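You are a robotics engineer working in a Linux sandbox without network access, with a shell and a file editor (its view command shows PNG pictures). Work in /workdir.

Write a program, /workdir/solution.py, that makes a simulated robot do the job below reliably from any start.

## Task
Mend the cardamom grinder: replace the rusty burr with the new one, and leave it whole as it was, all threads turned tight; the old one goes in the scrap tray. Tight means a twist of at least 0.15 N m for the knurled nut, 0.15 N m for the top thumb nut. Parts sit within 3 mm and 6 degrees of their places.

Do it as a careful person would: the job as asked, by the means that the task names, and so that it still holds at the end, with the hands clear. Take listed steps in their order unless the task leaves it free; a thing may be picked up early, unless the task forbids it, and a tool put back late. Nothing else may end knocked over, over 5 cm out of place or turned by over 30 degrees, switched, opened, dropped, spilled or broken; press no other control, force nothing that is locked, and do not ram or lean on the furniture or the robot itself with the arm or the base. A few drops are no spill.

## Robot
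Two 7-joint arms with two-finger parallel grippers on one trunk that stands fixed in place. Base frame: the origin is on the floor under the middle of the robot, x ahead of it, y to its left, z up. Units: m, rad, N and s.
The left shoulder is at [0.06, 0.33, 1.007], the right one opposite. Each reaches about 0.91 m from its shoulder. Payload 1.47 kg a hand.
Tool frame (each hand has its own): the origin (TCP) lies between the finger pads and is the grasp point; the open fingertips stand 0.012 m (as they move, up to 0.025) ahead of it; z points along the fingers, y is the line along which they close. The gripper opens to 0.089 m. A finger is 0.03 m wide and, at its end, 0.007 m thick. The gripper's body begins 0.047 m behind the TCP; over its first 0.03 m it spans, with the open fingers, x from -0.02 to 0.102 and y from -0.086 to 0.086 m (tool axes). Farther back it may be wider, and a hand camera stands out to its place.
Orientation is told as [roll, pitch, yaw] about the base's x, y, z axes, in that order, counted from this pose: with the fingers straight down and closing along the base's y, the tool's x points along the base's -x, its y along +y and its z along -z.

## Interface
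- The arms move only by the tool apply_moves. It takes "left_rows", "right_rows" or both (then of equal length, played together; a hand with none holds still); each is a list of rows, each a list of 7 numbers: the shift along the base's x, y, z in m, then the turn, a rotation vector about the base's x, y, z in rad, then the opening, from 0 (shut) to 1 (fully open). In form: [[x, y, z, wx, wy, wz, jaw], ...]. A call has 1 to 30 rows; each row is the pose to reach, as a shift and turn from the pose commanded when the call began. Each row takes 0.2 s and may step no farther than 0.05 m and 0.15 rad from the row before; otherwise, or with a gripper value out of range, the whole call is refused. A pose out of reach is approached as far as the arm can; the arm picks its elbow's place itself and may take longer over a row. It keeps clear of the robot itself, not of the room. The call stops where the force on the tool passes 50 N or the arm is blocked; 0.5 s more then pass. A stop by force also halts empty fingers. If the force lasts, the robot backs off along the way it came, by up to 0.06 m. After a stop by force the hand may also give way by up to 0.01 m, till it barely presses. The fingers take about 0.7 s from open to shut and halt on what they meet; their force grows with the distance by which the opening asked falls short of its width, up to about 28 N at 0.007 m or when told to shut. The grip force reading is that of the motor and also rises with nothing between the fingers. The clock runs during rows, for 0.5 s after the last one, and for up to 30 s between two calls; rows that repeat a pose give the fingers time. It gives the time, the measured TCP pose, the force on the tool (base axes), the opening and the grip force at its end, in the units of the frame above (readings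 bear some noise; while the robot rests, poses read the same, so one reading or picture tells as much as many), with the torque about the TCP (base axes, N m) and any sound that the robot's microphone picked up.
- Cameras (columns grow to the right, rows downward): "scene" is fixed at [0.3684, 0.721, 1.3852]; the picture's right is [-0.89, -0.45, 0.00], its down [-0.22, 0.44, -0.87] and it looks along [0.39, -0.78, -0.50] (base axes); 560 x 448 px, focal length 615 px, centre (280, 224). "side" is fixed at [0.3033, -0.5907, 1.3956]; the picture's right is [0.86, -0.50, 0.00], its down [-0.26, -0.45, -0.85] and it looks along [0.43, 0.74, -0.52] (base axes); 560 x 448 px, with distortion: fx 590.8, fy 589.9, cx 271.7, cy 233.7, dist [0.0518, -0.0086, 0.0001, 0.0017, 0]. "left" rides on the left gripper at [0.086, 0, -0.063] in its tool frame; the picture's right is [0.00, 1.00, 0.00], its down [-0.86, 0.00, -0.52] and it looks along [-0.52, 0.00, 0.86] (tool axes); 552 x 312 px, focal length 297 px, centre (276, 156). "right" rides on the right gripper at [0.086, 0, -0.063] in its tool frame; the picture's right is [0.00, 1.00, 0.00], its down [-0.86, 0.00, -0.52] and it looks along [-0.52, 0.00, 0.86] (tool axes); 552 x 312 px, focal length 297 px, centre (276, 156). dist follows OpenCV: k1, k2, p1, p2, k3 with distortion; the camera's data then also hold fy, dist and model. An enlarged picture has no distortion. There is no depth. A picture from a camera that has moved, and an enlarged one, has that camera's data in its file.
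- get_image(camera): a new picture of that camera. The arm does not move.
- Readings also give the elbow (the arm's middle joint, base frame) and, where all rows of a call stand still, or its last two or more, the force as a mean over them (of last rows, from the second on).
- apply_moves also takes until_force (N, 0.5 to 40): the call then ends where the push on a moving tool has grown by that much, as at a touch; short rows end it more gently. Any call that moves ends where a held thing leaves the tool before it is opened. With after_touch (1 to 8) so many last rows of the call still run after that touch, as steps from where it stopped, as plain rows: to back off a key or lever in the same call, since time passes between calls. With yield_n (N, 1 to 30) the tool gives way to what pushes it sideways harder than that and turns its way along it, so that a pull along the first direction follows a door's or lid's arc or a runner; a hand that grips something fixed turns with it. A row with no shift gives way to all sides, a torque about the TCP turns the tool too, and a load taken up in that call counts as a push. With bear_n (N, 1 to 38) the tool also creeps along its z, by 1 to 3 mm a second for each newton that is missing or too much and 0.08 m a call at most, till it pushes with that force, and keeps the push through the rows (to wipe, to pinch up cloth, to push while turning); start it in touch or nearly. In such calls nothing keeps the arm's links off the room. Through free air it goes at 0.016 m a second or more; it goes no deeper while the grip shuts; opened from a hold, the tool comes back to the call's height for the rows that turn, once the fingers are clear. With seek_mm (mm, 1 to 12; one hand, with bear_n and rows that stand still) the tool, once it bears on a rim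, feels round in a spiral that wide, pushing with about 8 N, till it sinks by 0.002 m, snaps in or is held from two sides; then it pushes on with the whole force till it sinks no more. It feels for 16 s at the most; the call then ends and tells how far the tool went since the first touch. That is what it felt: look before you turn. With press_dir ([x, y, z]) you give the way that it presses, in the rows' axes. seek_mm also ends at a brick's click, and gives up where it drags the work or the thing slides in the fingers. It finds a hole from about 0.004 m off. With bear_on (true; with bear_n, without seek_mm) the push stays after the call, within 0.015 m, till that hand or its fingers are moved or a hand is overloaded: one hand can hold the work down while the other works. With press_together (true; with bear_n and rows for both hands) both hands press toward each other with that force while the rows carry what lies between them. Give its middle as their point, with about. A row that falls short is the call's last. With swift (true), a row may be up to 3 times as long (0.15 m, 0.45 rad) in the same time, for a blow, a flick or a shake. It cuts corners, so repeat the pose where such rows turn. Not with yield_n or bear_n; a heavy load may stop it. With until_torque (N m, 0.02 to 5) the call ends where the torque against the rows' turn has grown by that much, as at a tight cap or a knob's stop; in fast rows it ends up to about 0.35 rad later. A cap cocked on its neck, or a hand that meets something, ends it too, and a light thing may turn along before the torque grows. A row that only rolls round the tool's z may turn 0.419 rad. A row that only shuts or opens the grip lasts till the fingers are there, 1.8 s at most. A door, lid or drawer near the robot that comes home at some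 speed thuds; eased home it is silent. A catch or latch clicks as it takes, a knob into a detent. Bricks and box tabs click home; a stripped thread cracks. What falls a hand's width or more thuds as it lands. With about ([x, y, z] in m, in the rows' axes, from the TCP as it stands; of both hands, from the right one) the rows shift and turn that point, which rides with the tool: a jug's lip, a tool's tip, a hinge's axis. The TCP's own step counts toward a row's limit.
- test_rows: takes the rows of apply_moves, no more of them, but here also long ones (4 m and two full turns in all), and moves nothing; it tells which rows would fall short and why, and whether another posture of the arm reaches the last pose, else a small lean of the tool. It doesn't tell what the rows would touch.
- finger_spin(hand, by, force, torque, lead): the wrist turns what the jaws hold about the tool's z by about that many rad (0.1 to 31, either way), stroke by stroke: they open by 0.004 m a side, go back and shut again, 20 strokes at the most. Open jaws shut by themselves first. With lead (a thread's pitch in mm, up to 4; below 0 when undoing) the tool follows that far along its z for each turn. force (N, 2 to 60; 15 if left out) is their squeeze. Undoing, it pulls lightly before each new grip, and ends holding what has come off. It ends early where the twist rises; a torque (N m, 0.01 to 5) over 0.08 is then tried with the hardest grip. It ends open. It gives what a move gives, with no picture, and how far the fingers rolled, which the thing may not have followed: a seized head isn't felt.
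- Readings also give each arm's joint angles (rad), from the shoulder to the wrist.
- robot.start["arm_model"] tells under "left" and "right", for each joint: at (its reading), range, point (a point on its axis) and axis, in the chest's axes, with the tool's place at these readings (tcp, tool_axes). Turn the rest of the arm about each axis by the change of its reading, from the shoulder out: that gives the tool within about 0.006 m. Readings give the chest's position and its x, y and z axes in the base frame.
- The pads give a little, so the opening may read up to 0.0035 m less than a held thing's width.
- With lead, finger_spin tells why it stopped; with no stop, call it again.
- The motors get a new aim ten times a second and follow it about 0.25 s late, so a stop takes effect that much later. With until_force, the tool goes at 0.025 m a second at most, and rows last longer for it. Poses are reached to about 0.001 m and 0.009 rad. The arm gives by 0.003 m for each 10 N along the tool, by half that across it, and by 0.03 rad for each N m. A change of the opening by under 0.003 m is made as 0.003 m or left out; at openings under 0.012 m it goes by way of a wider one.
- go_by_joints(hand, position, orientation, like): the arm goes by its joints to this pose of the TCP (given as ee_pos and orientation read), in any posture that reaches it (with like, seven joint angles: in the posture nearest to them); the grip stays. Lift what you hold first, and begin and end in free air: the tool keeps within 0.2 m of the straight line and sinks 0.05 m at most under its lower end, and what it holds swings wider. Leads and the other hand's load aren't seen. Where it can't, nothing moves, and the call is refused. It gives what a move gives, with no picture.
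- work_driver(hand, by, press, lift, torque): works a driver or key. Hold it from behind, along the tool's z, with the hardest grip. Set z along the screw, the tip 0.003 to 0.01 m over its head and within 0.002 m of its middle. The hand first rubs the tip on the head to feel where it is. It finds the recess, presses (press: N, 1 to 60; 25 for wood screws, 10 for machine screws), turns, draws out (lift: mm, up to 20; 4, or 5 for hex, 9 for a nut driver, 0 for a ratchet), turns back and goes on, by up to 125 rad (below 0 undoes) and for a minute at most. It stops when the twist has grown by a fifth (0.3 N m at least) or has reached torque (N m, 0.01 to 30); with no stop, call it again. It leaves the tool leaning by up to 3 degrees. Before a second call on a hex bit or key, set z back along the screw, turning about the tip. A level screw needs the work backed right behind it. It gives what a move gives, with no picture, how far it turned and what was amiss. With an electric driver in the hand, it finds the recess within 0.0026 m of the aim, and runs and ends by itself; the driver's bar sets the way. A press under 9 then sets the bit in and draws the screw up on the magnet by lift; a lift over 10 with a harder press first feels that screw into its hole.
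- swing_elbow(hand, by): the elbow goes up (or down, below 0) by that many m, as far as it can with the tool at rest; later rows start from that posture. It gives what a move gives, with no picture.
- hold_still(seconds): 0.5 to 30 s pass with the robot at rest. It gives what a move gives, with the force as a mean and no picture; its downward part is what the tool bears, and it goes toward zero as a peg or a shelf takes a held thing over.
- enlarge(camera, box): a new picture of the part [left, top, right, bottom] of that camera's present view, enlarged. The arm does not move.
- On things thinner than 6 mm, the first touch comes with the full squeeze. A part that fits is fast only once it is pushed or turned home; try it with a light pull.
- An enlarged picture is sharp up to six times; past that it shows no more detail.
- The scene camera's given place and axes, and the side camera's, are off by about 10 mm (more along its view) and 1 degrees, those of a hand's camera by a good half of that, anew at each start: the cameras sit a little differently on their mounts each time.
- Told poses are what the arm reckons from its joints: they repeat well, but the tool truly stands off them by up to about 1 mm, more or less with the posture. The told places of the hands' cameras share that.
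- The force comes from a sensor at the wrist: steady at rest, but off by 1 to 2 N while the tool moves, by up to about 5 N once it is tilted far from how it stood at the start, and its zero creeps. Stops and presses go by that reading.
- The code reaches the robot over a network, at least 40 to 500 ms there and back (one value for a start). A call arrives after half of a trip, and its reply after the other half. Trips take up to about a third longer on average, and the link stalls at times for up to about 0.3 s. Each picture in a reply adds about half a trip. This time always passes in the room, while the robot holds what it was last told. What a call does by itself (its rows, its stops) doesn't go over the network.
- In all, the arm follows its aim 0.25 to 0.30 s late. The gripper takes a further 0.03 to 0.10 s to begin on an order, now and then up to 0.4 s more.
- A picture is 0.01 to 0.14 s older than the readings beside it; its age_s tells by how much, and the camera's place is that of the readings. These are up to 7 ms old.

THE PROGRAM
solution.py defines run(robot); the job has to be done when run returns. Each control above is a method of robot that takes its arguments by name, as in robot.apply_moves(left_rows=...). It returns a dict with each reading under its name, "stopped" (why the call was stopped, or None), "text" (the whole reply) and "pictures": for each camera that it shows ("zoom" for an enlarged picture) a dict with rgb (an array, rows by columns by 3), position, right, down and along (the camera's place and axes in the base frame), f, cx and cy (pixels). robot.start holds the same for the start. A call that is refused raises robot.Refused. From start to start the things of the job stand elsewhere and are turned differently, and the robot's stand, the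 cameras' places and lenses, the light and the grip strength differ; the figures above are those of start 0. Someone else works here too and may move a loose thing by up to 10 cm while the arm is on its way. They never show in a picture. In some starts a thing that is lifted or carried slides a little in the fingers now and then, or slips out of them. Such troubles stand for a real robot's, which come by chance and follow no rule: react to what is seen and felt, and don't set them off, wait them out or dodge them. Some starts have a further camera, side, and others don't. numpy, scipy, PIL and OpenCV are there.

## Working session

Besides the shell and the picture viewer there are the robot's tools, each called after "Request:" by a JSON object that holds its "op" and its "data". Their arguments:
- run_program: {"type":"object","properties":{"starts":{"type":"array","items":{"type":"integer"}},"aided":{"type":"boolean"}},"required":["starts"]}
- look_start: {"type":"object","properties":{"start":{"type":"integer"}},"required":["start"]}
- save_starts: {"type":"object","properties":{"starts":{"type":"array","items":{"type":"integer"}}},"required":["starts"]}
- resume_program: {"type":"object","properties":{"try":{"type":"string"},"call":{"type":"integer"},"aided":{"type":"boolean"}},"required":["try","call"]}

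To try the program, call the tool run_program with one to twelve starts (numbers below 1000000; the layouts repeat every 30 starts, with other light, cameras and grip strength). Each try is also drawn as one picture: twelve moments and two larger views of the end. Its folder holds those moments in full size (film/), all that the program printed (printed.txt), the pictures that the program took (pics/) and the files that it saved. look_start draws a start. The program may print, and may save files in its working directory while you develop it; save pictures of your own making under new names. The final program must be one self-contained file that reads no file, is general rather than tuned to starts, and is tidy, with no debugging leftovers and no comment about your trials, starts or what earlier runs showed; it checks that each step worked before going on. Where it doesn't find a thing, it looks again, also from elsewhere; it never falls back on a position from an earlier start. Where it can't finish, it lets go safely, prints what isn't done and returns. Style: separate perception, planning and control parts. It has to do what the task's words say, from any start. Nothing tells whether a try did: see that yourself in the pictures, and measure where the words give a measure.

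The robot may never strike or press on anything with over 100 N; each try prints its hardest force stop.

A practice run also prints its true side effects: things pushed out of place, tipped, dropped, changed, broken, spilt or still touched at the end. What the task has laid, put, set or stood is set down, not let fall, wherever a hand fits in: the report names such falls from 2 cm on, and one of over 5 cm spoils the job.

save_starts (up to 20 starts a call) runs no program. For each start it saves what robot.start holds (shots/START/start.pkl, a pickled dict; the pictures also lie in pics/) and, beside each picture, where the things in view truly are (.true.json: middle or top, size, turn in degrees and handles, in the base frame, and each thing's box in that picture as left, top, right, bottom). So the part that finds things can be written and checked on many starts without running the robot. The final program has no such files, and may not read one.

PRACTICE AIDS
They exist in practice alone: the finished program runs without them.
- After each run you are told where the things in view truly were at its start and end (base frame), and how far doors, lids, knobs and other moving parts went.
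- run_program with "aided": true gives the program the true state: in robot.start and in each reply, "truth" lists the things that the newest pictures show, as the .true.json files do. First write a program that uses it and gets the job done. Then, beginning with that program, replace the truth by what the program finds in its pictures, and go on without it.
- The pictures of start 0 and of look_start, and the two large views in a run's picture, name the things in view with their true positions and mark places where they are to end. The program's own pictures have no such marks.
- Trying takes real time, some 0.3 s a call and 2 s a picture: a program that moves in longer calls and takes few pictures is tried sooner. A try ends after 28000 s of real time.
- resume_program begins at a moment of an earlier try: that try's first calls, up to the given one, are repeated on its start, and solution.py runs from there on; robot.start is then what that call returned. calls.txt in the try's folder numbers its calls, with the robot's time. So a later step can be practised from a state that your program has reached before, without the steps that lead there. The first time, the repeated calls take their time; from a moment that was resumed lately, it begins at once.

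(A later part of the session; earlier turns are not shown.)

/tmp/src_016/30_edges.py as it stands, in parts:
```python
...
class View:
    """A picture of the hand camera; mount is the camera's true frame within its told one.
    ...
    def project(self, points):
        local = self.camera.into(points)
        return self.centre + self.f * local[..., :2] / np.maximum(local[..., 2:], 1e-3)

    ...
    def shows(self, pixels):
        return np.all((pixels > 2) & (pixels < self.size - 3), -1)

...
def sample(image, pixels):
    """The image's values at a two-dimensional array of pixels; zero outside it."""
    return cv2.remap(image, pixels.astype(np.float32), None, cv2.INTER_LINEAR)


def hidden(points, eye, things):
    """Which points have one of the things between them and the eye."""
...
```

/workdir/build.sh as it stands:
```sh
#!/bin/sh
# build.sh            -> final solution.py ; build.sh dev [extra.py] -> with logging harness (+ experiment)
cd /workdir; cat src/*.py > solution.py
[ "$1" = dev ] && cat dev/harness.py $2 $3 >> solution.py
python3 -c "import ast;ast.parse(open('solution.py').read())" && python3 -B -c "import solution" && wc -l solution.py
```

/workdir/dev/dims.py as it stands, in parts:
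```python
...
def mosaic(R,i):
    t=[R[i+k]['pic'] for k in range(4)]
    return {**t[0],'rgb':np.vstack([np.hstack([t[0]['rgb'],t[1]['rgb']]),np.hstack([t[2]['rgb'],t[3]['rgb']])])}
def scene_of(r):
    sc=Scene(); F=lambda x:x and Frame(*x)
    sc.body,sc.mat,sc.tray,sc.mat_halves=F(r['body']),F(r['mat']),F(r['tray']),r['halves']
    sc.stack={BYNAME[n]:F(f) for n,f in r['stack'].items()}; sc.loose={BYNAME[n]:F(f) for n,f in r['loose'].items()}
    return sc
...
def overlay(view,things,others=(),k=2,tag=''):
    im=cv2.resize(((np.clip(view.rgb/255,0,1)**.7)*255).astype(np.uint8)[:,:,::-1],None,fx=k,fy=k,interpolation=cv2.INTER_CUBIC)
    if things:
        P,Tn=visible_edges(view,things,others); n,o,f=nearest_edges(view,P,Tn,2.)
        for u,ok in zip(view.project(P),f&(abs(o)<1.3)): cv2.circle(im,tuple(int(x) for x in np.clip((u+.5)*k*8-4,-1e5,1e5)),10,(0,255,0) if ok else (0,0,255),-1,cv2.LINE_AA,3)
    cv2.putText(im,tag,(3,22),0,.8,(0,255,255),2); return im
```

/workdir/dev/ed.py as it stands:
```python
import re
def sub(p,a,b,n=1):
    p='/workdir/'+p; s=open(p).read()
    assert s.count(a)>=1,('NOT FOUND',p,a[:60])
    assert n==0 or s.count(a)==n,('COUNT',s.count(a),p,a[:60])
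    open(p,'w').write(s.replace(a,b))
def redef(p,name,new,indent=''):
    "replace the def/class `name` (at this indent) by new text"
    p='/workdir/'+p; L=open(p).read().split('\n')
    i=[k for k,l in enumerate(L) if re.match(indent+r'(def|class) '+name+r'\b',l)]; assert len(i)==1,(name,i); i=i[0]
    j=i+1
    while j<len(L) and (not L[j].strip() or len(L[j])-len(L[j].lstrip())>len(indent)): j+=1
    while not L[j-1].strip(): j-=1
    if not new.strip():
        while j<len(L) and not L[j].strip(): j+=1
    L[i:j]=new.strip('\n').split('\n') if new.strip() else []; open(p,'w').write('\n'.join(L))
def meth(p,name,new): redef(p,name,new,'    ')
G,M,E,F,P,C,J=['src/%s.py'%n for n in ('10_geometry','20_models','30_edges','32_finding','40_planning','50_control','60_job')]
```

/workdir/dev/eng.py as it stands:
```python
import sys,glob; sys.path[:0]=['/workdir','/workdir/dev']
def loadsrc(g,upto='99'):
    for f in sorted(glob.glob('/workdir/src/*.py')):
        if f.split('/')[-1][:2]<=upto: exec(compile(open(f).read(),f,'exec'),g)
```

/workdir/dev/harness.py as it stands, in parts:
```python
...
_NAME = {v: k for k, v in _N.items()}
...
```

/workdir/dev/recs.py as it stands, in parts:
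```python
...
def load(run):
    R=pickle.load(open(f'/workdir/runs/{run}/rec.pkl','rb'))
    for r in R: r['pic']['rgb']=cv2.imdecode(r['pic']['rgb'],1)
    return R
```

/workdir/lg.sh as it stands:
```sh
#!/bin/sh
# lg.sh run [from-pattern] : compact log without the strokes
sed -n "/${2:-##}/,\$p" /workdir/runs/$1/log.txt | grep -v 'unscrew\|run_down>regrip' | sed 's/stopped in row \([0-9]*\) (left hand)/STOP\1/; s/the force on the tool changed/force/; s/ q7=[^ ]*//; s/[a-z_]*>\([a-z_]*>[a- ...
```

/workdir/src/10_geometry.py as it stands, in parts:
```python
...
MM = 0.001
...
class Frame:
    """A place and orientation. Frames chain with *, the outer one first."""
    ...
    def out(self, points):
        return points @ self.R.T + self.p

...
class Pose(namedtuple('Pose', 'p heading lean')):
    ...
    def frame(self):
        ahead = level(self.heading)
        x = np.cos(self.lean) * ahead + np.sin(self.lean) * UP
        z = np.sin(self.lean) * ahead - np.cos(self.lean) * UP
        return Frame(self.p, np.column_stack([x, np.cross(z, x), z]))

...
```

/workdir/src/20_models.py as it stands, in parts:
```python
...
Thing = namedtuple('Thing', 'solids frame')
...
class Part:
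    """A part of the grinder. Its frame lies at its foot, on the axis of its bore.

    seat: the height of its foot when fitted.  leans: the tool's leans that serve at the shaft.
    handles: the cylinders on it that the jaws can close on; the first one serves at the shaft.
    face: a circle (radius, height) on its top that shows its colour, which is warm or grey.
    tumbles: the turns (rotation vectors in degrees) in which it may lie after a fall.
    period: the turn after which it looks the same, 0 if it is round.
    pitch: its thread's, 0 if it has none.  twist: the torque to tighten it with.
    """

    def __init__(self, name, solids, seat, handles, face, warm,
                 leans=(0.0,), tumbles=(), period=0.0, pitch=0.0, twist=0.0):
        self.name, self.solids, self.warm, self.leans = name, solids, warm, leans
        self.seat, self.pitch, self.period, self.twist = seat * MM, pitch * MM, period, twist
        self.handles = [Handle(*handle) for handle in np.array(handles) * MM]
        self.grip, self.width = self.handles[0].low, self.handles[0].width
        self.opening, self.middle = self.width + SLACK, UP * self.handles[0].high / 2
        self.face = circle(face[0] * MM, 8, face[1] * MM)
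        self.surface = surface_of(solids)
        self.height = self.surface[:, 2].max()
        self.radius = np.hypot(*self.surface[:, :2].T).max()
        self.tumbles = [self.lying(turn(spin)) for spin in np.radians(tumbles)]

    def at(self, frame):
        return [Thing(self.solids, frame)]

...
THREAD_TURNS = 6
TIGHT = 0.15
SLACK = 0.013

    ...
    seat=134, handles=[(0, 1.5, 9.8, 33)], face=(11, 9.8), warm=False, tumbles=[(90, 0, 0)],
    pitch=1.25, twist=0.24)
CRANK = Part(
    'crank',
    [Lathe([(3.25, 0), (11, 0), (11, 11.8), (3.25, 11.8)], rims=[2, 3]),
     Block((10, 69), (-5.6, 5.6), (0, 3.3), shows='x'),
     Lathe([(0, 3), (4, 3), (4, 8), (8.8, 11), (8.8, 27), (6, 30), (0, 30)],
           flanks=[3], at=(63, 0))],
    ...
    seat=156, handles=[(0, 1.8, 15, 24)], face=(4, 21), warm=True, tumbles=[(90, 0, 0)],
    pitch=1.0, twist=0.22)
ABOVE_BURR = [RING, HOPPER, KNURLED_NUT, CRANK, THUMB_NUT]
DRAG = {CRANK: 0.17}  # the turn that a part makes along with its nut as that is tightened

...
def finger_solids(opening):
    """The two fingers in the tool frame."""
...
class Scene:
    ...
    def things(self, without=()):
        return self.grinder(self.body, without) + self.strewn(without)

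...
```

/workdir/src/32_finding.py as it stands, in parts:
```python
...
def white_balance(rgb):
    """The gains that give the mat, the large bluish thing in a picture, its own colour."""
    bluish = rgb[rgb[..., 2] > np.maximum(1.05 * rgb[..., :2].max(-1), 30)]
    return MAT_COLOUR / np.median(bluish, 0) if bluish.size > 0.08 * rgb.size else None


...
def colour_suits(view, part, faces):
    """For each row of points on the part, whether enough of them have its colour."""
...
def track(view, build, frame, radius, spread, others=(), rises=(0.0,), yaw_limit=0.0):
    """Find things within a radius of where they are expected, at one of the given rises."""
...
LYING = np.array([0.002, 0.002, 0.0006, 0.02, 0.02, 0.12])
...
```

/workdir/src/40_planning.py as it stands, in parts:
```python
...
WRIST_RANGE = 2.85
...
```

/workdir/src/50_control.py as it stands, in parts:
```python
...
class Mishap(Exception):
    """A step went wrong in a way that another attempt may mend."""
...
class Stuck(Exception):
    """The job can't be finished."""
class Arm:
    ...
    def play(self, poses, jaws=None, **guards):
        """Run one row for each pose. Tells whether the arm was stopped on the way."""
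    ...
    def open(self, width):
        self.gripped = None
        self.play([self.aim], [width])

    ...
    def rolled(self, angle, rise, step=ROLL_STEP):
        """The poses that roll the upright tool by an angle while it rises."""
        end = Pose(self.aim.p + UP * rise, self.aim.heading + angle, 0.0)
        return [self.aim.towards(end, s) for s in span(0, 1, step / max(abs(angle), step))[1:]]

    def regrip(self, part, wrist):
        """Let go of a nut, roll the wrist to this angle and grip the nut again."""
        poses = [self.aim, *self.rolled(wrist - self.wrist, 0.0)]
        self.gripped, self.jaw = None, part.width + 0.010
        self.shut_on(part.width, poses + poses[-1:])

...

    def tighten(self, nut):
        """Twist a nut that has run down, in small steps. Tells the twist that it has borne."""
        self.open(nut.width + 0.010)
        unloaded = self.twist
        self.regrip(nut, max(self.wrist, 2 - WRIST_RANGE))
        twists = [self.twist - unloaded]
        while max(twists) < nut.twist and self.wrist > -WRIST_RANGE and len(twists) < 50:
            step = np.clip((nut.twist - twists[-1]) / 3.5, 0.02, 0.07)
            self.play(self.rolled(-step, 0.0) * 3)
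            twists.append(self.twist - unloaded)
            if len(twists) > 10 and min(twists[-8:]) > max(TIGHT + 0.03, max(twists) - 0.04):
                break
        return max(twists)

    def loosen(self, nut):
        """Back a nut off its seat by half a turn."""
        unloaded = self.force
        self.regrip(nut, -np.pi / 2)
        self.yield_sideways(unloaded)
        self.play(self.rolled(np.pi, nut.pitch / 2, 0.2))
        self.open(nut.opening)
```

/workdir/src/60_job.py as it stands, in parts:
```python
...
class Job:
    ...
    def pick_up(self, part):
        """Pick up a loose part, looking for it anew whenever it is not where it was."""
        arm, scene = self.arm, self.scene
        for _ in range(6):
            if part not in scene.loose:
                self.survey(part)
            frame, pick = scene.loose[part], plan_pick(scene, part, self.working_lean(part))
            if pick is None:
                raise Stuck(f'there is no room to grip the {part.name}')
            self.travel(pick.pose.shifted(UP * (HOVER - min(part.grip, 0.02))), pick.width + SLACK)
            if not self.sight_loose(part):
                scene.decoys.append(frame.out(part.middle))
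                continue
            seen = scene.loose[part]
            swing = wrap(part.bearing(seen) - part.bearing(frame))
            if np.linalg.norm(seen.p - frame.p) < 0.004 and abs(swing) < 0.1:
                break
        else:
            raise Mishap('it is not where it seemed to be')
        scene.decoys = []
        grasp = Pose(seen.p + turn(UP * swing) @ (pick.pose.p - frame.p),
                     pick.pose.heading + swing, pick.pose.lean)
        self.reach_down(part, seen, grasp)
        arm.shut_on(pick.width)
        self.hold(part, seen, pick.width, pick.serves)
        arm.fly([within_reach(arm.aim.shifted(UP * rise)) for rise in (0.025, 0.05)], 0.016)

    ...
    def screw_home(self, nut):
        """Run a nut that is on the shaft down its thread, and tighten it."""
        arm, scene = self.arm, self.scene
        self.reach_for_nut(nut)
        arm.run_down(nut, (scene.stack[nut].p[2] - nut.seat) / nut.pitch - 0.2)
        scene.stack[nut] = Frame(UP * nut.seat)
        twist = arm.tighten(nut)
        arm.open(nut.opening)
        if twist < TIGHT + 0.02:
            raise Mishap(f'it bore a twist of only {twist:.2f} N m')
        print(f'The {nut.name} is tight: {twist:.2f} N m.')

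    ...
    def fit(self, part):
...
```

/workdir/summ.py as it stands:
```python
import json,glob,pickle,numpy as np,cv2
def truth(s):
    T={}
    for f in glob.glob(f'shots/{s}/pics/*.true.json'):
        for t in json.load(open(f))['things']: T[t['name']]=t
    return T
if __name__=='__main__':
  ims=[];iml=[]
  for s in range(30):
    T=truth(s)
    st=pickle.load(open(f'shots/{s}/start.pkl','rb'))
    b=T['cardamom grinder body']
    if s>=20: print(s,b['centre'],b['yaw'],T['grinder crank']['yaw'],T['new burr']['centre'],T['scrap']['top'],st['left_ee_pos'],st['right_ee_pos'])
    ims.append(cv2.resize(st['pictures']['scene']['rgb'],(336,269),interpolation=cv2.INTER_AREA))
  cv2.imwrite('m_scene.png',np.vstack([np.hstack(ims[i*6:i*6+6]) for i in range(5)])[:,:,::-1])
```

```bash
cd /workdir && grep STEPS runs/022_start1/log.txt | cut -c1-250; ./lg.sh 022_start1 '## fit crank' 200 | head -40; ./lg.sh 018_start1 '## fit crank' 200 | head -22
```

```text
STEPS stop Mz=0.06 body=-60.0 hopper=-60.0 kn=72.0 crank=0.0 th=84.0 [0.663, 0.096, 0.82] grip 27.4 ['stopped in row 15 (left hand): the torque grew by the amount asked; the commanded pose is now the measured one']
STEPS steps 0.48 Mz=0.48 body=-60.0 hopper=-60.0 kn=64.0 crank=0.0 th=84.0 [0.664, 0.096, 0.82] grip 25.3 []
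STEPS regrip Mz=-0.1 body=-60.0 hopper=-60.0 kn=64.0 crank=0.0 th=84.0 [0.664, 0.096, 0.82] grip 27.7 []
STEPS brisk Mz=0.18 body=-60.0 hopper=-60.0 kn=56.0 crank=0.0 th=84.0 [0.663, 0.096, 0.82] grip 27.6 []
STEPS regrip Mz=-0.05 body=-60.0 hopper=-60.0 kn=56.0 crank=0.0 th=84.0 [0.663, 0.096, 0.82] grip 27.9 []
STEPS brisk Mz=0.14 body=-60.0 hopper=-60.0 kn=55.0 crank=0.0 th=84.0 [0.663, 0.096, 0.82] grip 28.3 []
STEPS fitted Mz=-0.01 body=-60.0 hopper=-60.0 kn=55.0 crank=0.0 th=84.0 [0.663, 0.096, 0.82] grip 0.0 []
## fit crank call 233
 pick (array([.76 .171 .763]) np.float64(-.0) .0 np.float64(.022) True)
 ~ body e=[ .1 -2.1 -.6] yaw=-60.2/-60.0 tilt=.1/0 
 ~ knurled nut stack e=[ .1 -1.9 -.2] yaw=-60.2/55.0 tilt=.4/0 [ -. .3 134.4]
234 t=497.2 pick_up>travel r5 p=[.7601 .1708 .8322] F=[.6 .5 -.8] Mz=.0 w=.0348 crank[.805 .079 .752]y-28t0 
235 pic4 fit>pick_up>sight_loose
 track sup=.03 n=87
 find_loose sup=.59 n=37
236 t=502.1 overviews>travel r12 p=[.5896 .0528 1.238] F=[.5 .8 -.3] Mz=-.06 w=.0887 cpu=.8
237 pic5 fit>pick_up>survey>overviews
238 pic6 fit>pick_up>survey>overviews
239 pic7 fit>pick_up>survey>overviews
240 pic8 fit>pick_up>survey>overviews
 track sup=.90 n=656
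 track sup=1.00 n=86
 track sup=.97 n=59
 find_loose sup=.96 n=94
 pick (array([.829 .066 .776]) np.float64(-.75) .66 np.float64(.0176) False)
 ~ body e=[-1.2 -1.7 -.8] yaw=-60.2/-60.0 tilt=.0/0 
 ~ crank e=[-1.3 -1. -.8] yaw=-27.9/-28.0 tilt=.0/0 
241 t=507.9 pick_up>travel r12 p=[.8291 .0676 .8446] F=[.5 .7 .1] Mz=-.08 w=.0308 cpu=1.9
242 pic9 fit>pick_up>sight_loose
 track sup=.98 n=54
 find_loose sup=.76 n=70
 pick None
Stopped: there is no room to grip the crank.
 ~ crank e=[-13.7 -.8 -5. ] yaw=147.6/-28.0 tilt=90.0/0 
243 t=510.5 withdraw>open r1 p=[.8291 .0674 .8447] F=[.4 .9 -.3] Mz=-.07 w=.0435 cpu=1.3
244 t=513.9 withdraw>travel r12 p=[.5884 .0529 1.2389] F=[.1 .8 -.3] Mz=-.05 w=.0887 
Not done: fit the crank fit the thumb nut check the rusty burr.
## fit crank call 223
 pick (array([.76 .171 .763]) np.float64(-.0) .0 np.float64(.022) True)
 ~ body e=[-1.2 -1.1 -.8] yaw=-59.7/-60.0 tilt=.1/0 
 ~ thumb nut e=[-.9 -1. -.5] yaw=-35.9/84.0 tilt=.0/0 
 ~ crank e=[-14.2 91.7 -.6] yaw=-.1/-30.0 tilt=.1/0 
 ~ rusty burr e=[-1. -2. -.2] yaw=-35.9/-74.0 tilt=.1/0 
 ~ new burr stack e=[ . -1.4 -.9] yaw=-21.3/79.0 tilt=.1/0 [ .4 . 67.1]
 ~ grinding ring stack e=[ .5 -1.2 .8] yaw=-21.0/-61.0 tilt=1.7/0 [ .3 .8 69.7]
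 ~ hopper stack e=[-.3 -1.2 -.8] yaw=120.1/-54.0 tilt=.3/0 [ .1 -.3 76.1]
 ~ knurled nut stack e=[-.5 -.9 -.2] yaw=-59.7/84.0 tilt=.4/0 [ .3 .7 134.6]
224 t=465.8 pick_up>travel r5 p=[.7603 .1722 .8324] F=[.4 .2 -.9] Mz=.0 w=.0352 crank[.801 .107 .752]y-26t0 
225 pic0 fit>pick_up>sight_loose
 track sup=.02 n=84
 find_loose sup=.55 n=31
226 t=469.7 overviews>travel r12 p=[.5891 .0524 1.2382] F=[1.0 .9 -1.1] Mz=-.07 w=.0887 crank[.805 .079 .752]y-30t0 cpu=.6
227 pic1 fit>pick_up>survey>overviews
228 pic2 fit>pick_up>survey>overviews
229 pic3 fit>pick_up>survey>overviews
230 pic4 fit>pick_up>survey>overviews
 track sup=.85 n=652
 track sup=1.00 n=86
 track sup=.95 n=59
```

View /workdir/runs/022_start1/film.png

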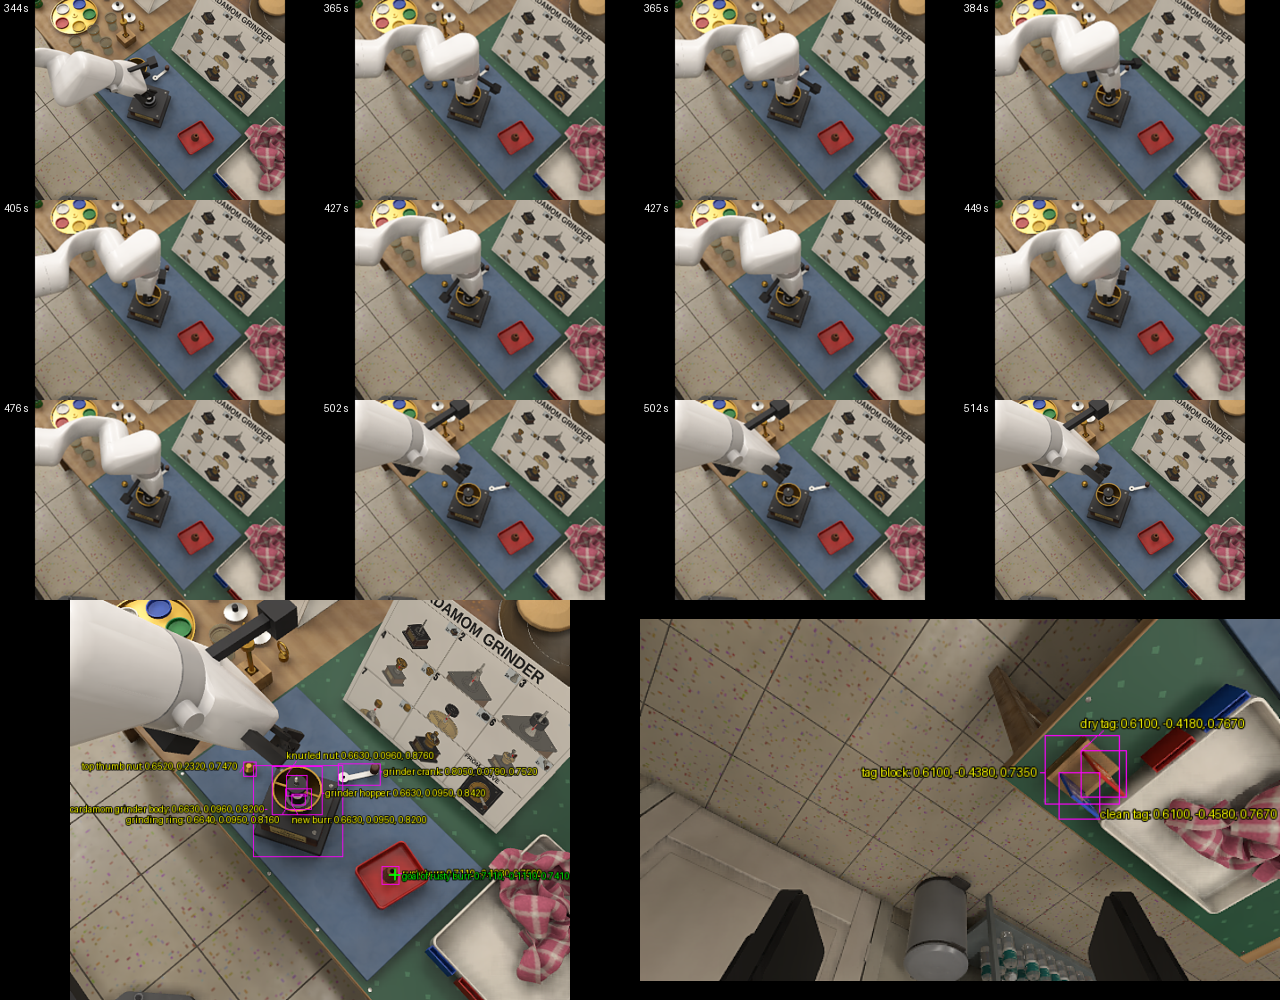

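```bash
cd /workdir && cat src/30_edges.py src/32_finding.py
```

```text
# ======================================================================================
# Perception
# ======================================================================================

class View:
    """A picture of the hand camera; mount is the camera's true frame within its told one.

    in_the_way lists the things that ride with the camera: the fingers and what they hold.
    """

    def __init__(self, picture, mount, gains=1.0):
        axes = np.column_stack([picture['right'], picture['down'], picture['along']])
        self.told = Frame(picture['position'], axes)
        self.camera = self.told * mount
        self.f, self.centre = picture['f'], np.array([picture['cx'], picture['cy']]) - 0.5
        self.rgb = cv2.GaussianBlur(np.float32(picture['rgb'] * gains), (0, 0), 0.8)
        self.size = np.array(self.rgb.shape[1::-1])
        self.gx = cv2.Sobel(self.rgb, -1, 1, 0) / 8
        self.gy = cv2.Sobel(self.rgb, -1, 0, 1) / 8
        xx, yy = (self.gx ** 2).sum(2), (self.gy ** 2).sum(2)
        self.grain = 0.2 + float(np.sqrt(np.percentile(xx + yy, 35)))
        doubled = np.dstack([xx - yy, 2 * (self.gx * self.gy).sum(2)])
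        doubled /= (xx + yy + (3 * self.grain) ** 2)[..., None]
        self.edge_field = cv2.GaussianBlur(doubled, (0, 0), 1.0)
        self.tool = self.told * CAMERA_IN_TOOL.inverse()
        self.in_the_way = []

    def project(self, points):
        local = self.camera.into(points)
        return self.centre + self.f * local[..., :2] / np.maximum(local[..., 2:], 1e-3)

    def on_plane(self, pixels, z):
        """Where the rays through these pixels meet the level plane at height z."""
        flat = (np.asarray(pixels, float) - self.centre) / self.f
        rays = np.concatenate([flat, np.ones_like(flat[..., :1])], -1) @ self.camera.R.T
        return self.camera.p + rays * ((z - self.camera.p[2]) / rays[..., 2:])

    def shows(self, pixels):
        return np.all((pixels > 2) & (pixels < self.size - 3), -1)

    def pixel_size(self, point):
        """The length that one pixel covers at this point."""
        return self.camera.into(point)[2] / self.f

    def normals(self, points, tangents):
        """The directions across these edges in the picture."""
        along = self.project(points + 1e-4 * tangents) - self.project(points)
        along /= np.linalg.norm(along, axis=1, keepdims=True) + 1e-12
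        return np.column_stack([along[:, 1], -along[:, 0]])


def sample(image, pixels):
    """The image's values at a two-dimensional array of pixels; zero outside it."""
    return cv2.remap(image, pixels.astype(np.float32), None, cv2.INTER_LINEAR)


def hidden(points, eye, things):
    """Which points have one of the things between them and the eye."""
    covered = np.zeros(len(points), bool)
    for thing in things:
        start = thing.frame.into(points)
        ray = thing.frame.into(eye) - start + 1e-9
        for solid in thing.solids:
            a, b = (solid.low - start) / ray, (solid.high - start) / ray
            enter = np.maximum(np.minimum(a, b).max(1), 0.008)
            leave = np.minimum(np.maximum(a, b).min(1), 1.0)
            crossing = np.flatnonzero((leave > enter) & ~covered)
            shares = np.linspace(enter[crossing], leave[crossing], 40).T[..., None]
            covered[crossing] = solid.holds(
                start[crossing, None] + shares * ray[crossing, None]).any(1)
    return covered


def visible_edges(view, things, others=()):
    """Points and directions of the things' edges that neither they nor the others hide."""
    eye = view.camera.p
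    edges = [(thing.frame.out(points), tangents @ thing.frame.R.T)
             for thing in things for solid in thing.solids
             for points, tangents in solid.edges(thing.frame.into(eye))]
    points, tangents = (np.vstack(column) for column in zip(*edges))
    seen = ~hidden(points, eye, [*things, *others, *view.in_the_way])
    return points[seen], tangents[seen]


def edge_scores(view, points, tangents, shifts):
    """How well the picture bears out the edges at each shift, from -1 to 1."""
    if len(points) == 0:
        return np.zeros(len(shifts))
    nx, ny = view.normals(points, tangents).T
    wanted = np.column_stack([nx * nx - ny * ny, 2 * nx * ny]).astype(np.float32)
    scores = [(sample(view.edge_field, view.project(some[:, None] + points)) * wanted).sum((1, 2))
              for some in np.array_split(shifts, 1 + len(shifts) // 2000)]
    return np.concatenate(scores) / len(points)


def nearest_edges(view, points, tangents, reach):
    """For each edge point the way across it, how many pixels that way the picture has an edge
    that runs alike, and whether it has one within reach."""
    normals = view.normals(points, tangents)
    steps = np.arange(-np.ceil(reach) - 1, np.ceil(reach) + 1.1, 0.5)
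    pixels = view.project(points)[:, None] + steps[:, None] * normals[:, None]
    gx, gy = sample(view.gx, pixels), sample(view.gy, pixels)
    nx, ny = normals.T[..., None, None]
    across = np.linalg.norm(gx * nx + gy * ny, axis=2)
    along = np.linalg.norm(gy * nx - gx * ny, axis=2)
    before, here, after = across[:, :-2], across[:, 1:-1], across[:, 2:]
    peak = (here >= before) & (here > after) & (here > 2 * view.grain) & (here > 1.8 * along[:, 1:-1])
    merit = peak * np.sqrt(here) * np.exp(-(steps[1:-1] / reach) ** 2)
    rows, best = np.arange(len(points)), merit.argmax(1)
    before, here, after = before[rows, best], here[rows, best], after[rows, best]
    offsets = steps[best + 1] + 0.25 * (after - before) / np.maximum(2 * here - before - after, 1e-6)
    return normals, offsets, peak[rows, best] & (np.abs(offsets) < reach)


Fit = namedtuple('Fit', 'frame support count')


def refine(view, build, frame, spread, others=()):
    """Fit the things that build(frame) gives to the picture's edges.

    spread tells how far the frame may be off, along and about the base's axes. The fit's
    support is the share of the edges in sight that the picture bears out, count their number.
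    """
    stiffness = np.diag(1 / np.maximum(spread, 1e-6) ** 2)
    change = np.zeros(6)
    fitted = frame
    for reaches in ((5.0, 4.0, 3.0), (2.5, 2.0, 2.0)):
        points, tangents = visible_edges(view, build(fitted), others)
        inside = view.shows(view.project(points))
        own_points, own_tangents = fitted.into(points[inside]), tangents[inside] @ fitted.R
        if inside.sum() < 8:
            return Fit(frame, 0.0, 0)
        for reach in reaches:
            points = fitted.out(own_points)
            normals, offsets, found = nearest_edges(view, points, own_tangents @ fitted.R.T, reach)
            local = view.camera.into(points)
            pull = np.column_stack([normals, -(normals * local[:, :2]).sum(1) / local[:, 2]])
            pull = pull * view.f / local[:, 2:] @ view.camera.R.T
            slope = np.hstack([pull, np.cross(points - fitted.p, pull)])
            step = np.zeros(6)
            for scale in (0.6 * reach, 0.4 * reach, 0.3 * reach):
                weighted = slope.T * (0.5 * found / (1 + ((offsets - slope @ step) / scale) ** 2))
                step = np.linalg.solve(weighted @ slope + stiffness,
                                       weighted @ offsets - stiffness @ change)
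            change += step
            fitted = frame.moved(change[:3], change[3:])
    agree = found & (np.abs(offsets - slope @ step) < 1.3)
    return Fit(fitted, float(agree.mean()), len(agree))


def borne_out(fit, support=0.55):
    return fit is not None and fit.count >= 20 and fit.support >= support


def evidence(fit):
    return (fit.support - 0.5) * np.sqrt(fit.count) if fit and fit.count else -np.inf


MAT_COLOUR = np.array([74.0, 95.0, 121.0])


def white_balance(rgb):
    """The gains that give the mat, the large bluish thing in a picture, its own colour."""
    bluish = rgb[rgb[..., 2] > np.maximum(1.05 * rgb[..., :2].max(-1), 30)]
    return MAT_COLOUR / np.median(bluish, 0) if bluish.size > 0.08 * rgb.size else None


def warmth(rgb):
    """Red against blue: above zero for brass and rust, about zero for steel, below for the mat."""
    return (rgb[..., 0] - rgb[..., 2]) / (rgb[..., 0] + rgb[..., 2] + 10)


def is_blue(rgb):
    return (warmth(rgb) < -0.12) & (rgb[..., 2] > 1.08 * rgb[..., 1])


def is_red(rgb):
    red, green, blue = np.moveaxis(rgb, -1, 0)
    return (red > 1.4 * np.maximum(green, blue) + 8) & (green < 1.2 * blue + 0.1 * red)


def colour_suits(view, part, faces):
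    """For each row of points on the part, whether enough of them have its colour."""
    pixels = view.project(faces)
    rgb = sample(view.rgb, pixels)
    tint = warmth(rgb)
    right = tint > 0.16 if part.warm else np.abs(tint) < 0.16
    green = rgb[..., 1] > 1.15 * np.maximum(rgb[..., 0], rgb[..., 2]) + 5
    return (right & ~green & view.shows(pixels)).mean(-1) >= 0.35


def patch(view, colour, z):
    """The rectangle round the largest patch of a colour: its frame and half sizes, long first."""
    mask = cv2.morphologyEx(colour(view.rgb).astype(np.uint8), cv2.MORPH_OPEN, np.ones((5, 5)))
    outlines = cv2.findContours(mask, cv2.RETR_EXTERNAL, cv2.CHAIN_APPROX_SIMPLE)[0]
    if not outlines:
        return None, np.zeros(2)
    outline = view.on_plane(max(outlines, key=cv2.contourArea)[:, 0], z)
    centre, sizes, degrees = cv2.minAreaRect(outline[:, :2].astype(np.float32))
    yaw = np.radians(degrees + 90 * (sizes[1] > sizes[0]))
    return Frame.upright((*centre, z), yaw), np.sort(sizes)[::-1] / 2


def find_mat(view, z):
    frame, halves = patch(view, is_blue, z)
    return (frame, halves) if halves.min() > 0.1 else None


def find_tray(view, z):
    rim = TRAY[1].high[2]
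    frame, halves = patch(view, is_red, z + rim)
    return frame.moved(-UP * rim) if np.abs(halves - TRAY[0].high[:2]).max() < 0.008 else None


def best_yaw(view, things, frame, limit=np.pi):
    """The frame, turned about the upright to where the things' off-axis edges fit best."""
    edges = [(thing.frame.out(points) - frame.p, tangents @ thing.frame.R.T)
             for thing in things for solid in thing.solids if not solid.centred
             for points, tangents in solid.edges(thing.frame.into(view.camera.p))]
    if not edges:
        return frame
    arms, tangents = (np.vstack(column) for column in zip(*edges))

    def score(angle):
        back = turn(UP * angle).T
        return edge_scores(view, arms @ back + frame.p, tangents @ back, np.zeros((1, 3)))[0]

    return frame.moved(spin=UP * max(span(-limit, limit, 0.02), key=score))


def track(view, build, frame, radius, spread, others=(), rises=(0.0,), yaw_limit=0.0):
    """Find things within a radius of where they are expected, at one of the given rises."""
    points, tangents = visible_edges(view, build(frame), others)
    few = slice(None, None, 1 + len(points) // 200)
    across = span(-radius, radius, 2 * view.pixel_size(frame.p + UP * 0.02))
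    shifts = lattice(across, across, rises)
    frame = frame.moved(shifts[edge_scores(view, points[few], tangents[few], shifts).argmax()])
    if yaw_limit:
        frame = best_yaw(view, build(frame), frame, yaw_limit)
    return refine(view, build, frame, spread, others)


STANDING = np.array([0.002, 0.002, 0.0004, 0.002, 0.002, 0.03])
LYING = np.array([0.002, 0.002, 0.0006, 0.02, 0.02, 0.12])
LOOSELY = np.array([0.002, 0.002, 0.002, 0.04, 0.04, 0.03])


def sweep(view, build, rests, places, count):
    """The most promising frames: one of the rests (frames at the origin) at one of the places."""
    cells = np.unique(np.floor(places[:, :2] / 0.16), axis=0, return_inverse=True)[1].ravel()
    best, choice = np.full(len(places), -1.0), np.zeros(len(places), int)
    for cell in np.unique(cells):
        members = np.flatnonzero(cells == cell)
        middle = places[members].mean(0)
        for index, rest in enumerate(rests):
            points, tangents = visible_edges(view, build(rest.moved(middle)))
            few = slice(None, None, 1 + len(points) // 120)
            scores = edge_scores(view, points[few], tangents[few], places[members] - middle)
            choice[members[scores > best[members]]] = index
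            best[members] = np.maximum(best[members], scores)
    for _ in range(min(count, len(places))):
        top = best.argmax()
        yield rests[choice[top]].moved(places[top])
        best[np.linalg.norm(places - places[top], axis=1) < 0.008] = -1


def places_in_view(view, scene, centre, radius):
    """A fine grid of places on the level surfaces round a centre, as far as the view shows."""
    across = span(-radius, radius, 2 * view.pixel_size(centre))
    places = scene.grounded(centre + lattice(across, across, [0.0]))
    return places[scene.on_mat(places, -0.15) & view.shows(view.project(places))]


def find_grinder(view, scene):
    """Search the whole mat for the grinder."""
    places = places_in_view(view, scene, scene.mat.p, scene.mat_halves[0])
    places = places[scene.on_mat(places, 0.02)] * [1, 1, 0] + UP * scene.mat.p[2]
    fits = []
    for frame in sweep(view, scene.grinder, [Frame()], places, 5):
        frame = best_yaw(view, scene.grinder(frame), frame)
        fits.append(track(view, scene.grinder, frame, 0.006, STANDING * [1, 1, 20, 1, 1, 1],
                          rises=span(-0.04, 0.04, 0.01), yaw_limit=0.1))
    return max(fits, key=lambda fit: fit.support, default=None)


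def track_grinder(view, scene, radius=0.008):
    start = Frame.upright((*scene.body.p[:2], scene.mat.p[2]), scene.body.yaw)
    return track(view, scene.grinder, start, radius, STANDING, scene.strewn())


def track_on_shaft(view, scene, part, lowest, highest, yaw, yaw_limit):
    """Fit a part on the shaft, its foot between these heights over the grinder's."""
    frame = Frame.upright(scene.body.p + UP * lowest, yaw)
    return track(view, part.at, frame, 0.0015, LOOSELY, scene.things(without=[part]),
                 span(0, highest - lowest, 0.0007), yaw_limit)


def in_colour(view, part, fit):
    """The fit, without its support if the part hasn't its colour there."""
    suits = colour_suits(view, part, fit.frame.out(part.face)[None])[0]
    return fit if suits else fit._replace(support=0.0)


def track_loose(view, scene, part, radius):
    """Fit a part near the place where it was last known to lie."""
    frame = scene.loose[part]
    return in_colour(view, part, track(view, part.at, frame, radius, LYING, scene.things([part]),
                                       yaw_limit=0.3 * (frame.tilt < 0.3)))


def track_held(view, load):
    """Fit a held part, which may have slid and tipped between the pads."""
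    pads = Frame(UP * (finger_reach(load.width) - 0.005))
    fits = []
    for tip in (0.0, 0.15, -0.15, 0.3, -0.3, 0.5, -0.5):
        frame = view.tool * pads.moved(spin=(0, tip, 0)) * pads.inverse() * load.in_hand
        fits.append(track(view, load.part.at, frame, 0.005, LOOSELY, rises=span(-0.008, 0.002, MM)))
        if borne_out(fits[0], 0.75):
            break
    return max(fits, key=evidence)


def find_loose(view, scene, part, centre, radius):
    """Search round a centre for a part that stands there, or else for one that has tumbled."""
    others = scene.things(without=[part])
    places = places_in_view(view, scene, centre, radius)
    taken = [frame.out(other.middle) for other, frame in scene.loose.items() if other is not part]
    for place in taken + scene.decoys:
        places = places[np.linalg.norm((places - place)[:, :2], axis=1) > 0.012]
    tumbled = [Frame.upright(np.zeros(3), yaw) * lie
               for lie in part.tumbles for yaw in np.arange(0, 6.2, np.pi / 10)]
    standing = Frame.upright(np.zeros(3), azimuth(centre))
    fits = []
    for rests, face, spread in (([standing], part.face, STANDING),
                                (tumbled, circle(0.003, 4, part.width / 2), LYING)):
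        if rests and len(places) and not any(borne_out(fit, 0.85) for fit in fits):
            batches = np.array_split(places, 1 + len(places) // 20000)
            suits = np.concatenate([colour_suits(view, part, some[:, None] + face) for some in batches])
            for frame in sweep(view, part.at, rests, places[suits], 8):
                if frame.tilt < 0.3:
                    frame = best_yaw(view, part.at(frame), frame)
                fits.append(refine(view, part.at, frame, spread, others))
    return max(fits, key=evidence, default=None)


def ground_looks(view, colour, points, things):
    """Whether those points of the ground that are in sight have this colour."""
    pixels = view.project(points)
    near = [hidden(points + shift, view.camera.p, [*things, *view.in_the_way])
            for shift in circle(0.005, 6)]
    seen = view.shows(pixels) & ~np.any(near, 0)
    return np.count_nonzero(~colour(sample(view.rgb, pixels[None])[0][seen])) <= 3


def calibrate(sightings, build):
    """The camera's mount and the grinder's frame, from views of it and its fit in each."""
    matches = []
    for view, frame in sightings:
        points, tangents = visible_edges(view, build(frame))
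        normals, offsets, found = nearest_edges(view, points, tangents, 2.0)
        pixels = view.project(points) + offsets[:, None] * normals
        matches.append((view, frame.into(points[found]), pixels[found], normals[found]))
    first = Frame.upright(sightings[0][1].p, sightings[0][1].yaw)

    def unpack(values):
        return Frame(values[:3], turn(values[3:6])), first.moved(values[6:9], UP * values[9])

    def misses(values):
        mount, body = unpack(values)
        across = []
        for view, points, pixels, normals in matches:
            view.camera = view.told * mount
            across.append(((view.project(body.out(points)) - pixels) * normals).sum(1))
        return np.concatenate(across)

    rough = least_squares(misses, np.zeros(10), x_scale=MM)
    fine = least_squares(misses, rough.x, x_scale=MM, loss='soft_l1', f_scale=0.7)
    return (*unpack(fine.x), float(np.median(np.abs(fine.fun))))


class Camera:
    """The left hand's camera."""
    OVERVIEW = [[(left, top, left + 207, top + 117) for left in (69, 276)] for top in (0, 117)]

    def __init__(self, robot):
        self.robot = robot
        self.mount, self.gains = Frame(), None
        self.whole = View(robot.start['pictures']['left'], self.mount)

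    def enlarged(self, box):
        return self.robot.enlarge(camera='left', box=[int(v) for v in box])['pictures']['zoom']

    def close_up(self, tool, point, radius):
        """A view that shows at least this radius round the point, if the camera can."""
        lens = self.whole
        lens.camera = tool * CAMERA_IN_TOOL * self.mount
        half_height = np.clip(radius / lens.pixel_size(point), 30, lens.size[1] / 2)
        half = np.floor(lens.size * half_height / lens.size[1])
        middle = np.clip(np.round(lens.project(point)), half, lens.size - half)
        return View(self.enlarged([*(middle - half), *(middle + half)]), self.mount, self.gains)

    def overview(self):
        """A sharp view of what lies beyond the fingers, put together from four enlargements."""
        tiles = [[self.enlarged(box) for box in row] for row in self.OVERVIEW]
        rgb = np.vstack([np.hstack([tile['rgb'] for tile in row]) for row in tiles])
        if self.gains is None:
            self.gains = white_balance(rgb)
        return View({**tiles[0][0], 'rgb': rgb}, self.mount, 1.0 if self.gains is None else self.gains)
```

```bash
cd /workdir && cat dev/dims.py dev/recs.py
```

```text
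from eng import *; loadsrc(globals(),'40')
from recs import load; from mont import mont; import pickle,sys
np.set_printoptions(suppress=True,precision=2,linewidth=170)
PARTS={'top thumb nut':THUMB_NUT,'grinder crank':CRANK,'knurled nut':KNURLED_NUT,'grinder hopper':HOPPER,'grinding ring':RING,'rusty burr':RUSTY_BURR,'new burr':NEW_BURR}
BYNAME={p.name:p for p in PARTS.values()}
def tframe(T,n):
    t=T[n]; c=np.array(t['centre'],float); y=np.radians(t['yaw'])
    if n=='cardamom grinder body': c[2]=0.737; return Frame.upright(c,y)
    R=turn(UP*y)
    if n=='grinder crank':
        R=R@turn([0,np.radians(t['tilt']),0]); return Frame(c-R@[0.0305,0,0.015],R)
    return Frame(c-UP*PARTS[n].height/2,R)
def mosaic(R,i):
    t=[R[i+k]['pic'] for k in range(4)]
    return {**t[0],'rgb':np.vstack([np.hstack([t[0]['rgb'],t[1]['rgb']]),np.hstack([t[2]['rgb'],t[3]['rgb']])])}
def scene_of(r):
    sc=Scene(); F=lambda x:x and Frame(*x)
    sc.body,sc.mat,sc.tray,sc.mat_halves=F(r['body']),F(r['mat']),F(r['tray']),r['halves']
    sc.stack={BYNAME[n]:F(f) for n,f in r['stack'].items()}; sc.loose={BYNAME[n]:F(f) for n,f in r['loose'].items()}
    return sc
def view_of(R,i,whole=False):
    r=R[i]; v=View(mosaic(R,i) if whole else r['pic'],Frame(*r['mount']),white_balance(mosaic(R,0)['rgb']))
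    v.in_the_way=[Thing(finger_solids(r['w']),v.tool)]
    return v
def overlay(view,things,others=(),k=2,tag=''):
    im=cv2.resize(((np.clip(view.rgb/255,0,1)**.7)*255).astype(np.uint8)[:,:,::-1],None,fx=k,fy=k,interpolation=cv2.INTER_CUBIC)
    if things:
        P,Tn=visible_edges(view,things,others); n,o,f=nearest_edges(view,P,Tn,2.)
        for u,ok in zip(view.project(P),f&(abs(o)<1.3)): cv2.circle(im,tuple(int(x) for x in np.clip((u+.5)*k*8-4,-1e5,1e5)),10,(0,255,0) if ok else (0,0,255),-1,cv2.LINE_AA,3)
    cv2.putText(im,tag,(3,22),0,.8,(0,255,255),2); return im
import pickle,cv2,numpy as np,glob
def load(run):
    R=pickle.load(open(f'/workdir/runs/{run}/rec.pkl','rb'))
    for r in R: r['pic']['rgb']=cv2.imdecode(r['pic']['rgb'],1)
    return R
```

```bash
cd /workdir/dev && cat > t_one.py <<'EOF'
from dims import *
R=load('022_start1'); r=R[9]; sc=scene_of(r)
v=View(r['pic'],Frame(*r['mount']),white_balance(mosaic(R,5)['rgb'])); v.in_the_way=[Thing(finger_solids(r['w']),v.tool)]
f=track(v,CRANK.at,sc.loose[CRANK],.008,LYING,sc.things([CRANK]),yaw_limit=.3); print(f.support,f.count)
P=f.frame.out(CRANK.face); px=v.project(P); print(px, sample(v.rgb,px[None])[0], hidden(P,v.camera.p,[*CRANK.at(f.frame),*v.in_the_way]))
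cv2.imwrite('/tmp/o.png',overlay(v,CRANK.at(f.frame),k=1.5))
EOF
python3 t_one.py
```

```text
0.9814814814814815 54
[[269.51 303.26]
 [258.07 312.41]
 [256.09 327.51]
 [264.81 339.72]
 [279.14 341.81]
 [290.6  332.53]
 [292.47 317.42]
 [283.72 305.32]] [[112.52 118.23 121.39]
 [  0.     0.     0.  ]
 [  0.     0.     0.  ]
 [  0.     0.     0.  ]
 [  0.     0.     0.  ]
 [  0.     0.     0.  ]
 [  0.     0.     0.  ]
 [113.26 119.3  121.72]] [False False False False False False False False]
```

View /tmp/o.png

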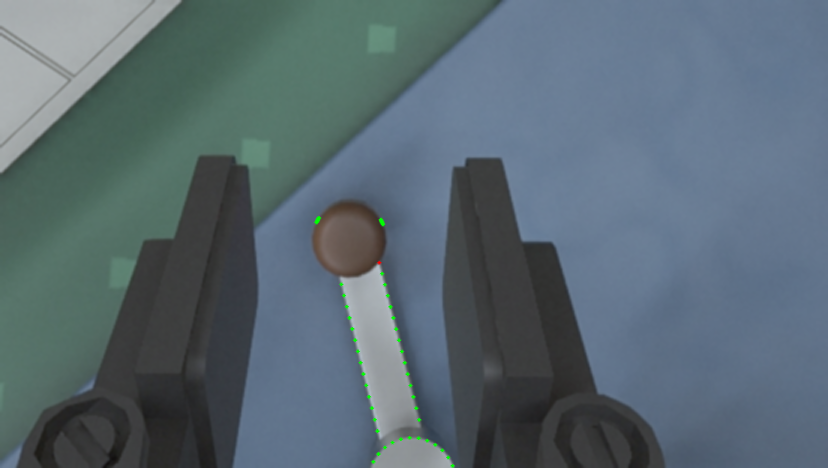

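```bash
cd /workdir && cat > /tmp/e2.py <<'EOF'
import sys; sys.path.insert(0,'dev')
from ed import *
redef(F,'in_colour','''
def in_colour(view, part, fit):
    """The fit, without its support if what shows of the part's face hasn't its colour."""
    face = fit.frame.out(part.face)
    face = face[view.shows(view.project(face)) & ~hidden(face, view.camera.p, view.in_the_way)]
    suits = len(face) < 3 or colour_suits(view, part, face[None])[0]
    return fit if suits else fit._replace(support=0.0)
''')
meth(C,'tighten','''
    def tighten(self, nut):
        """Twist a nut that has run down till it is firm. Tells the twist that it has borne.

        Where the fingers creep round it before that, brisk strokes take it as far as they can.
        """
        self.open(nut.width + 0.010)
        unloaded = self.twist
        self.regrip(nut, WRIST_RANGE)
        twists = [self.twist - unloaded]
        for _ in range(16):
            self.play(self.rolled(-np.clip((FIRM - twists[-1]) / 3.5, 0.025, 0.06), 0.0) * 2)
            twists.append(self.twist - unloaded)
            if twists[-1] > FIRM:
                return twists[-1]
        for stroke in range(2):
            if stroke:
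                self.regrip(nut, WRIST_RANGE)
            self.play(self.rolled(-WRIST_RANGE - self.wrist, 0.0, 0.3))
            twists.append(self.twist - unloaded)
        return max(twists)
''')
sub(M,"TIGHT = 0.15\n","TIGHT, FIRM = 0.15, 0.54\n")
sub(M,"    pitch=1.25, twist=0.24)","    pitch=1.25)")
sub(M,"    pitch=1.0, twist=0.22)","    pitch=1.0)")
sub(M,"    pitch: its thread's, 0 if it has none.  twist: the torque to tighten it with.","    pitch: its thread's, 0 if it has none.")
sub(M,"period=0.0, pitch=0.0, twist=0.0):","period=0.0, pitch=0.0):")
sub(M,"self.seat, self.pitch, self.period, self.twist = seat * MM, pitch * MM, period, twist","self.seat, self.pitch, self.period = seat * MM, pitch * MM, period")
sub(M,"DRAG = {CRANK: 0.17}","DRAG = {CRANK: 0.14}")
sub(J,"if twist < TIGHT + 0.02:","if twist < TIGHT:")
sub(J,"""                raise Stuck(f'there is no room to grip the {part.name}')""","""                raise Mishap('there is no room to grip it')""")
EOF
python3 /tmp/e2.py
cat > dev/x_inj.py <<'EOF'

_put_on = Job.put_on; _inj = {}
def _put_on2(j, yaw):
    p = j.load.part; T = j.arm.robot.T[_NAME[None]]['centre']
    key = _inj.setdefault('key', tuple(np.round(T[:2], 2)))
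    off = _OFF.get(key, {}).get(p.name, 0.0); print('INJ', key, p.name, off)
    return _put_on(j, yaw + off)
Job.put_on = _put_on2
EOF
cd dev; python3 - <<'EOF'
from summ import truth
for s in (0,5,16,23,12,3): 
    t=truth(s); b=t['cardamom grinder body'] if isinstance(t,dict) else [x for x in t if x['name']=='cardamom grinder body'][0]; print(s,b['centre'],b['yaw'])
EOF
```

```text
Traceback (most recent call last):
  File "<stdin>", line 3, in <module>
KeyError: 'cardamom grinder body'
```

```bash
cd /workdir/dev; cat layouts.py; python3 - <<'EOF'
from summ import truth
t=truth(0); print(list(t))
for s in (0,5,16,23,12,3): 
    t=truth(s); b=[v for k,v in t.items() if 'body' in k][0]; print(s,b)
EOF
```

```text
from dims import *
import os; os.chdir('/workdir')
from summ import truth
MATS={0:(.705,.061,-92),1:(.702,.053,-90),2:(.705,.08,-89),3:(.646,.131,-90),4:(.718,.116,-90),5:(.664,.017,-93),8:(.7,.06,-90),10:(.674,.018,-91),16:(.721,.111,-87),19:(.64,.211,-90),21:(.695,.063,-92),22:(.721,.072,-92),26:(.654,.114,-88),27:(.647,.109,-93)}
def layout(s):
    T=truth(s); sc=Scene(); sc.body=tframe(T,'cardamom grinder body')
    if s in MATS: x,y,a=MATS[s]
    else:
        st=pickle.load(open(f'shots/{s}/start.pkl','rb'))['pictures']['scene']
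        g=white_balance(st['rgb']); v=View(st,Frame(),1 if g is None else g); m,h=find_mat(v,.737)
        fit=track(v,sc.grinder,sc.body,.04,[.003]*3+[.01]*3); d=sc.body.p-fit.frame.p
        x,y,a=m.p[0]+d[0],m.p[1]+d[1],np.degrees(m.yaw)
        if __name__=='__main__': print(s,m.p,h,d,a)
    sc.mat=Frame.upright((x,y,.737),np.radians(a)); sc.mat_halves=np.array([.269,.149])
    t=T['scrap']; sc.tray=Frame.upright((*t['top'][:2],.737),np.radians(t['yaw']+90))
    sc.loose[NEW_BURR]=tframe(T,'new burr'); sc.stack[CRANK]=Frame.upright(UP*CRANK.seat,np.radians(-30))
    return sc
if __name__=='__main__':
    np.set_printoptions(precision=3)
    for s in range(30): layout(s)
[]Traceback (most recent call last):
  File "<stdin>", line 4, in <module>
IndexError: list index out of range
```

```bash
cd /workdir; PYTHONPATH=dev python3 - <<'EOF'
from summ import truth
for s in (0,5,16,23,12,3): 
    b=truth(s)['cardamom grinder body']; print(s,b['centre'],b['yaw'])
EOF
```

```text
Traceback (most recent call last):
  File "<stdin>", line 1, in <module>
  File "/workdir/summ.py", line 1, in <module>
    import json,glob,pickle,numpy as np,cv2
ModuleNotFoundError: No module named 'cv2'
```

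```bash
cd /workdir; python3 - <<'EOF'
from summ import truth
for s in (0,5,16,23,12,3): 
    b=truth(s)['cardamom grinder body']; print(s,b['centre'],b['yaw'])
EOF
```

```text
0 [0.728, 0.136, 0.82] -128.0
5 [0.714, 0.099, 0.82] -75.0
16 [0.699, 0.116, 0.82] -108.0
23 [0.62, 0.125, 0.82] -76.0
12 [0.692, 0.173, 0.82] -62.0
3 [0.689, 0.197, 0.82] -70.0
```

```bash
cd /workdir; cat >> dev/x_inj.py <<'EOF'
_OFF = {(0.73, 0.14): {'hopper': .25, 'crank': .2}, (0.71, 0.1): {'hopper': -.2, 'crank': -.25}}
EOF
./build.sh dev dev/x_inj.py
```

```text
2055 solution.py
```

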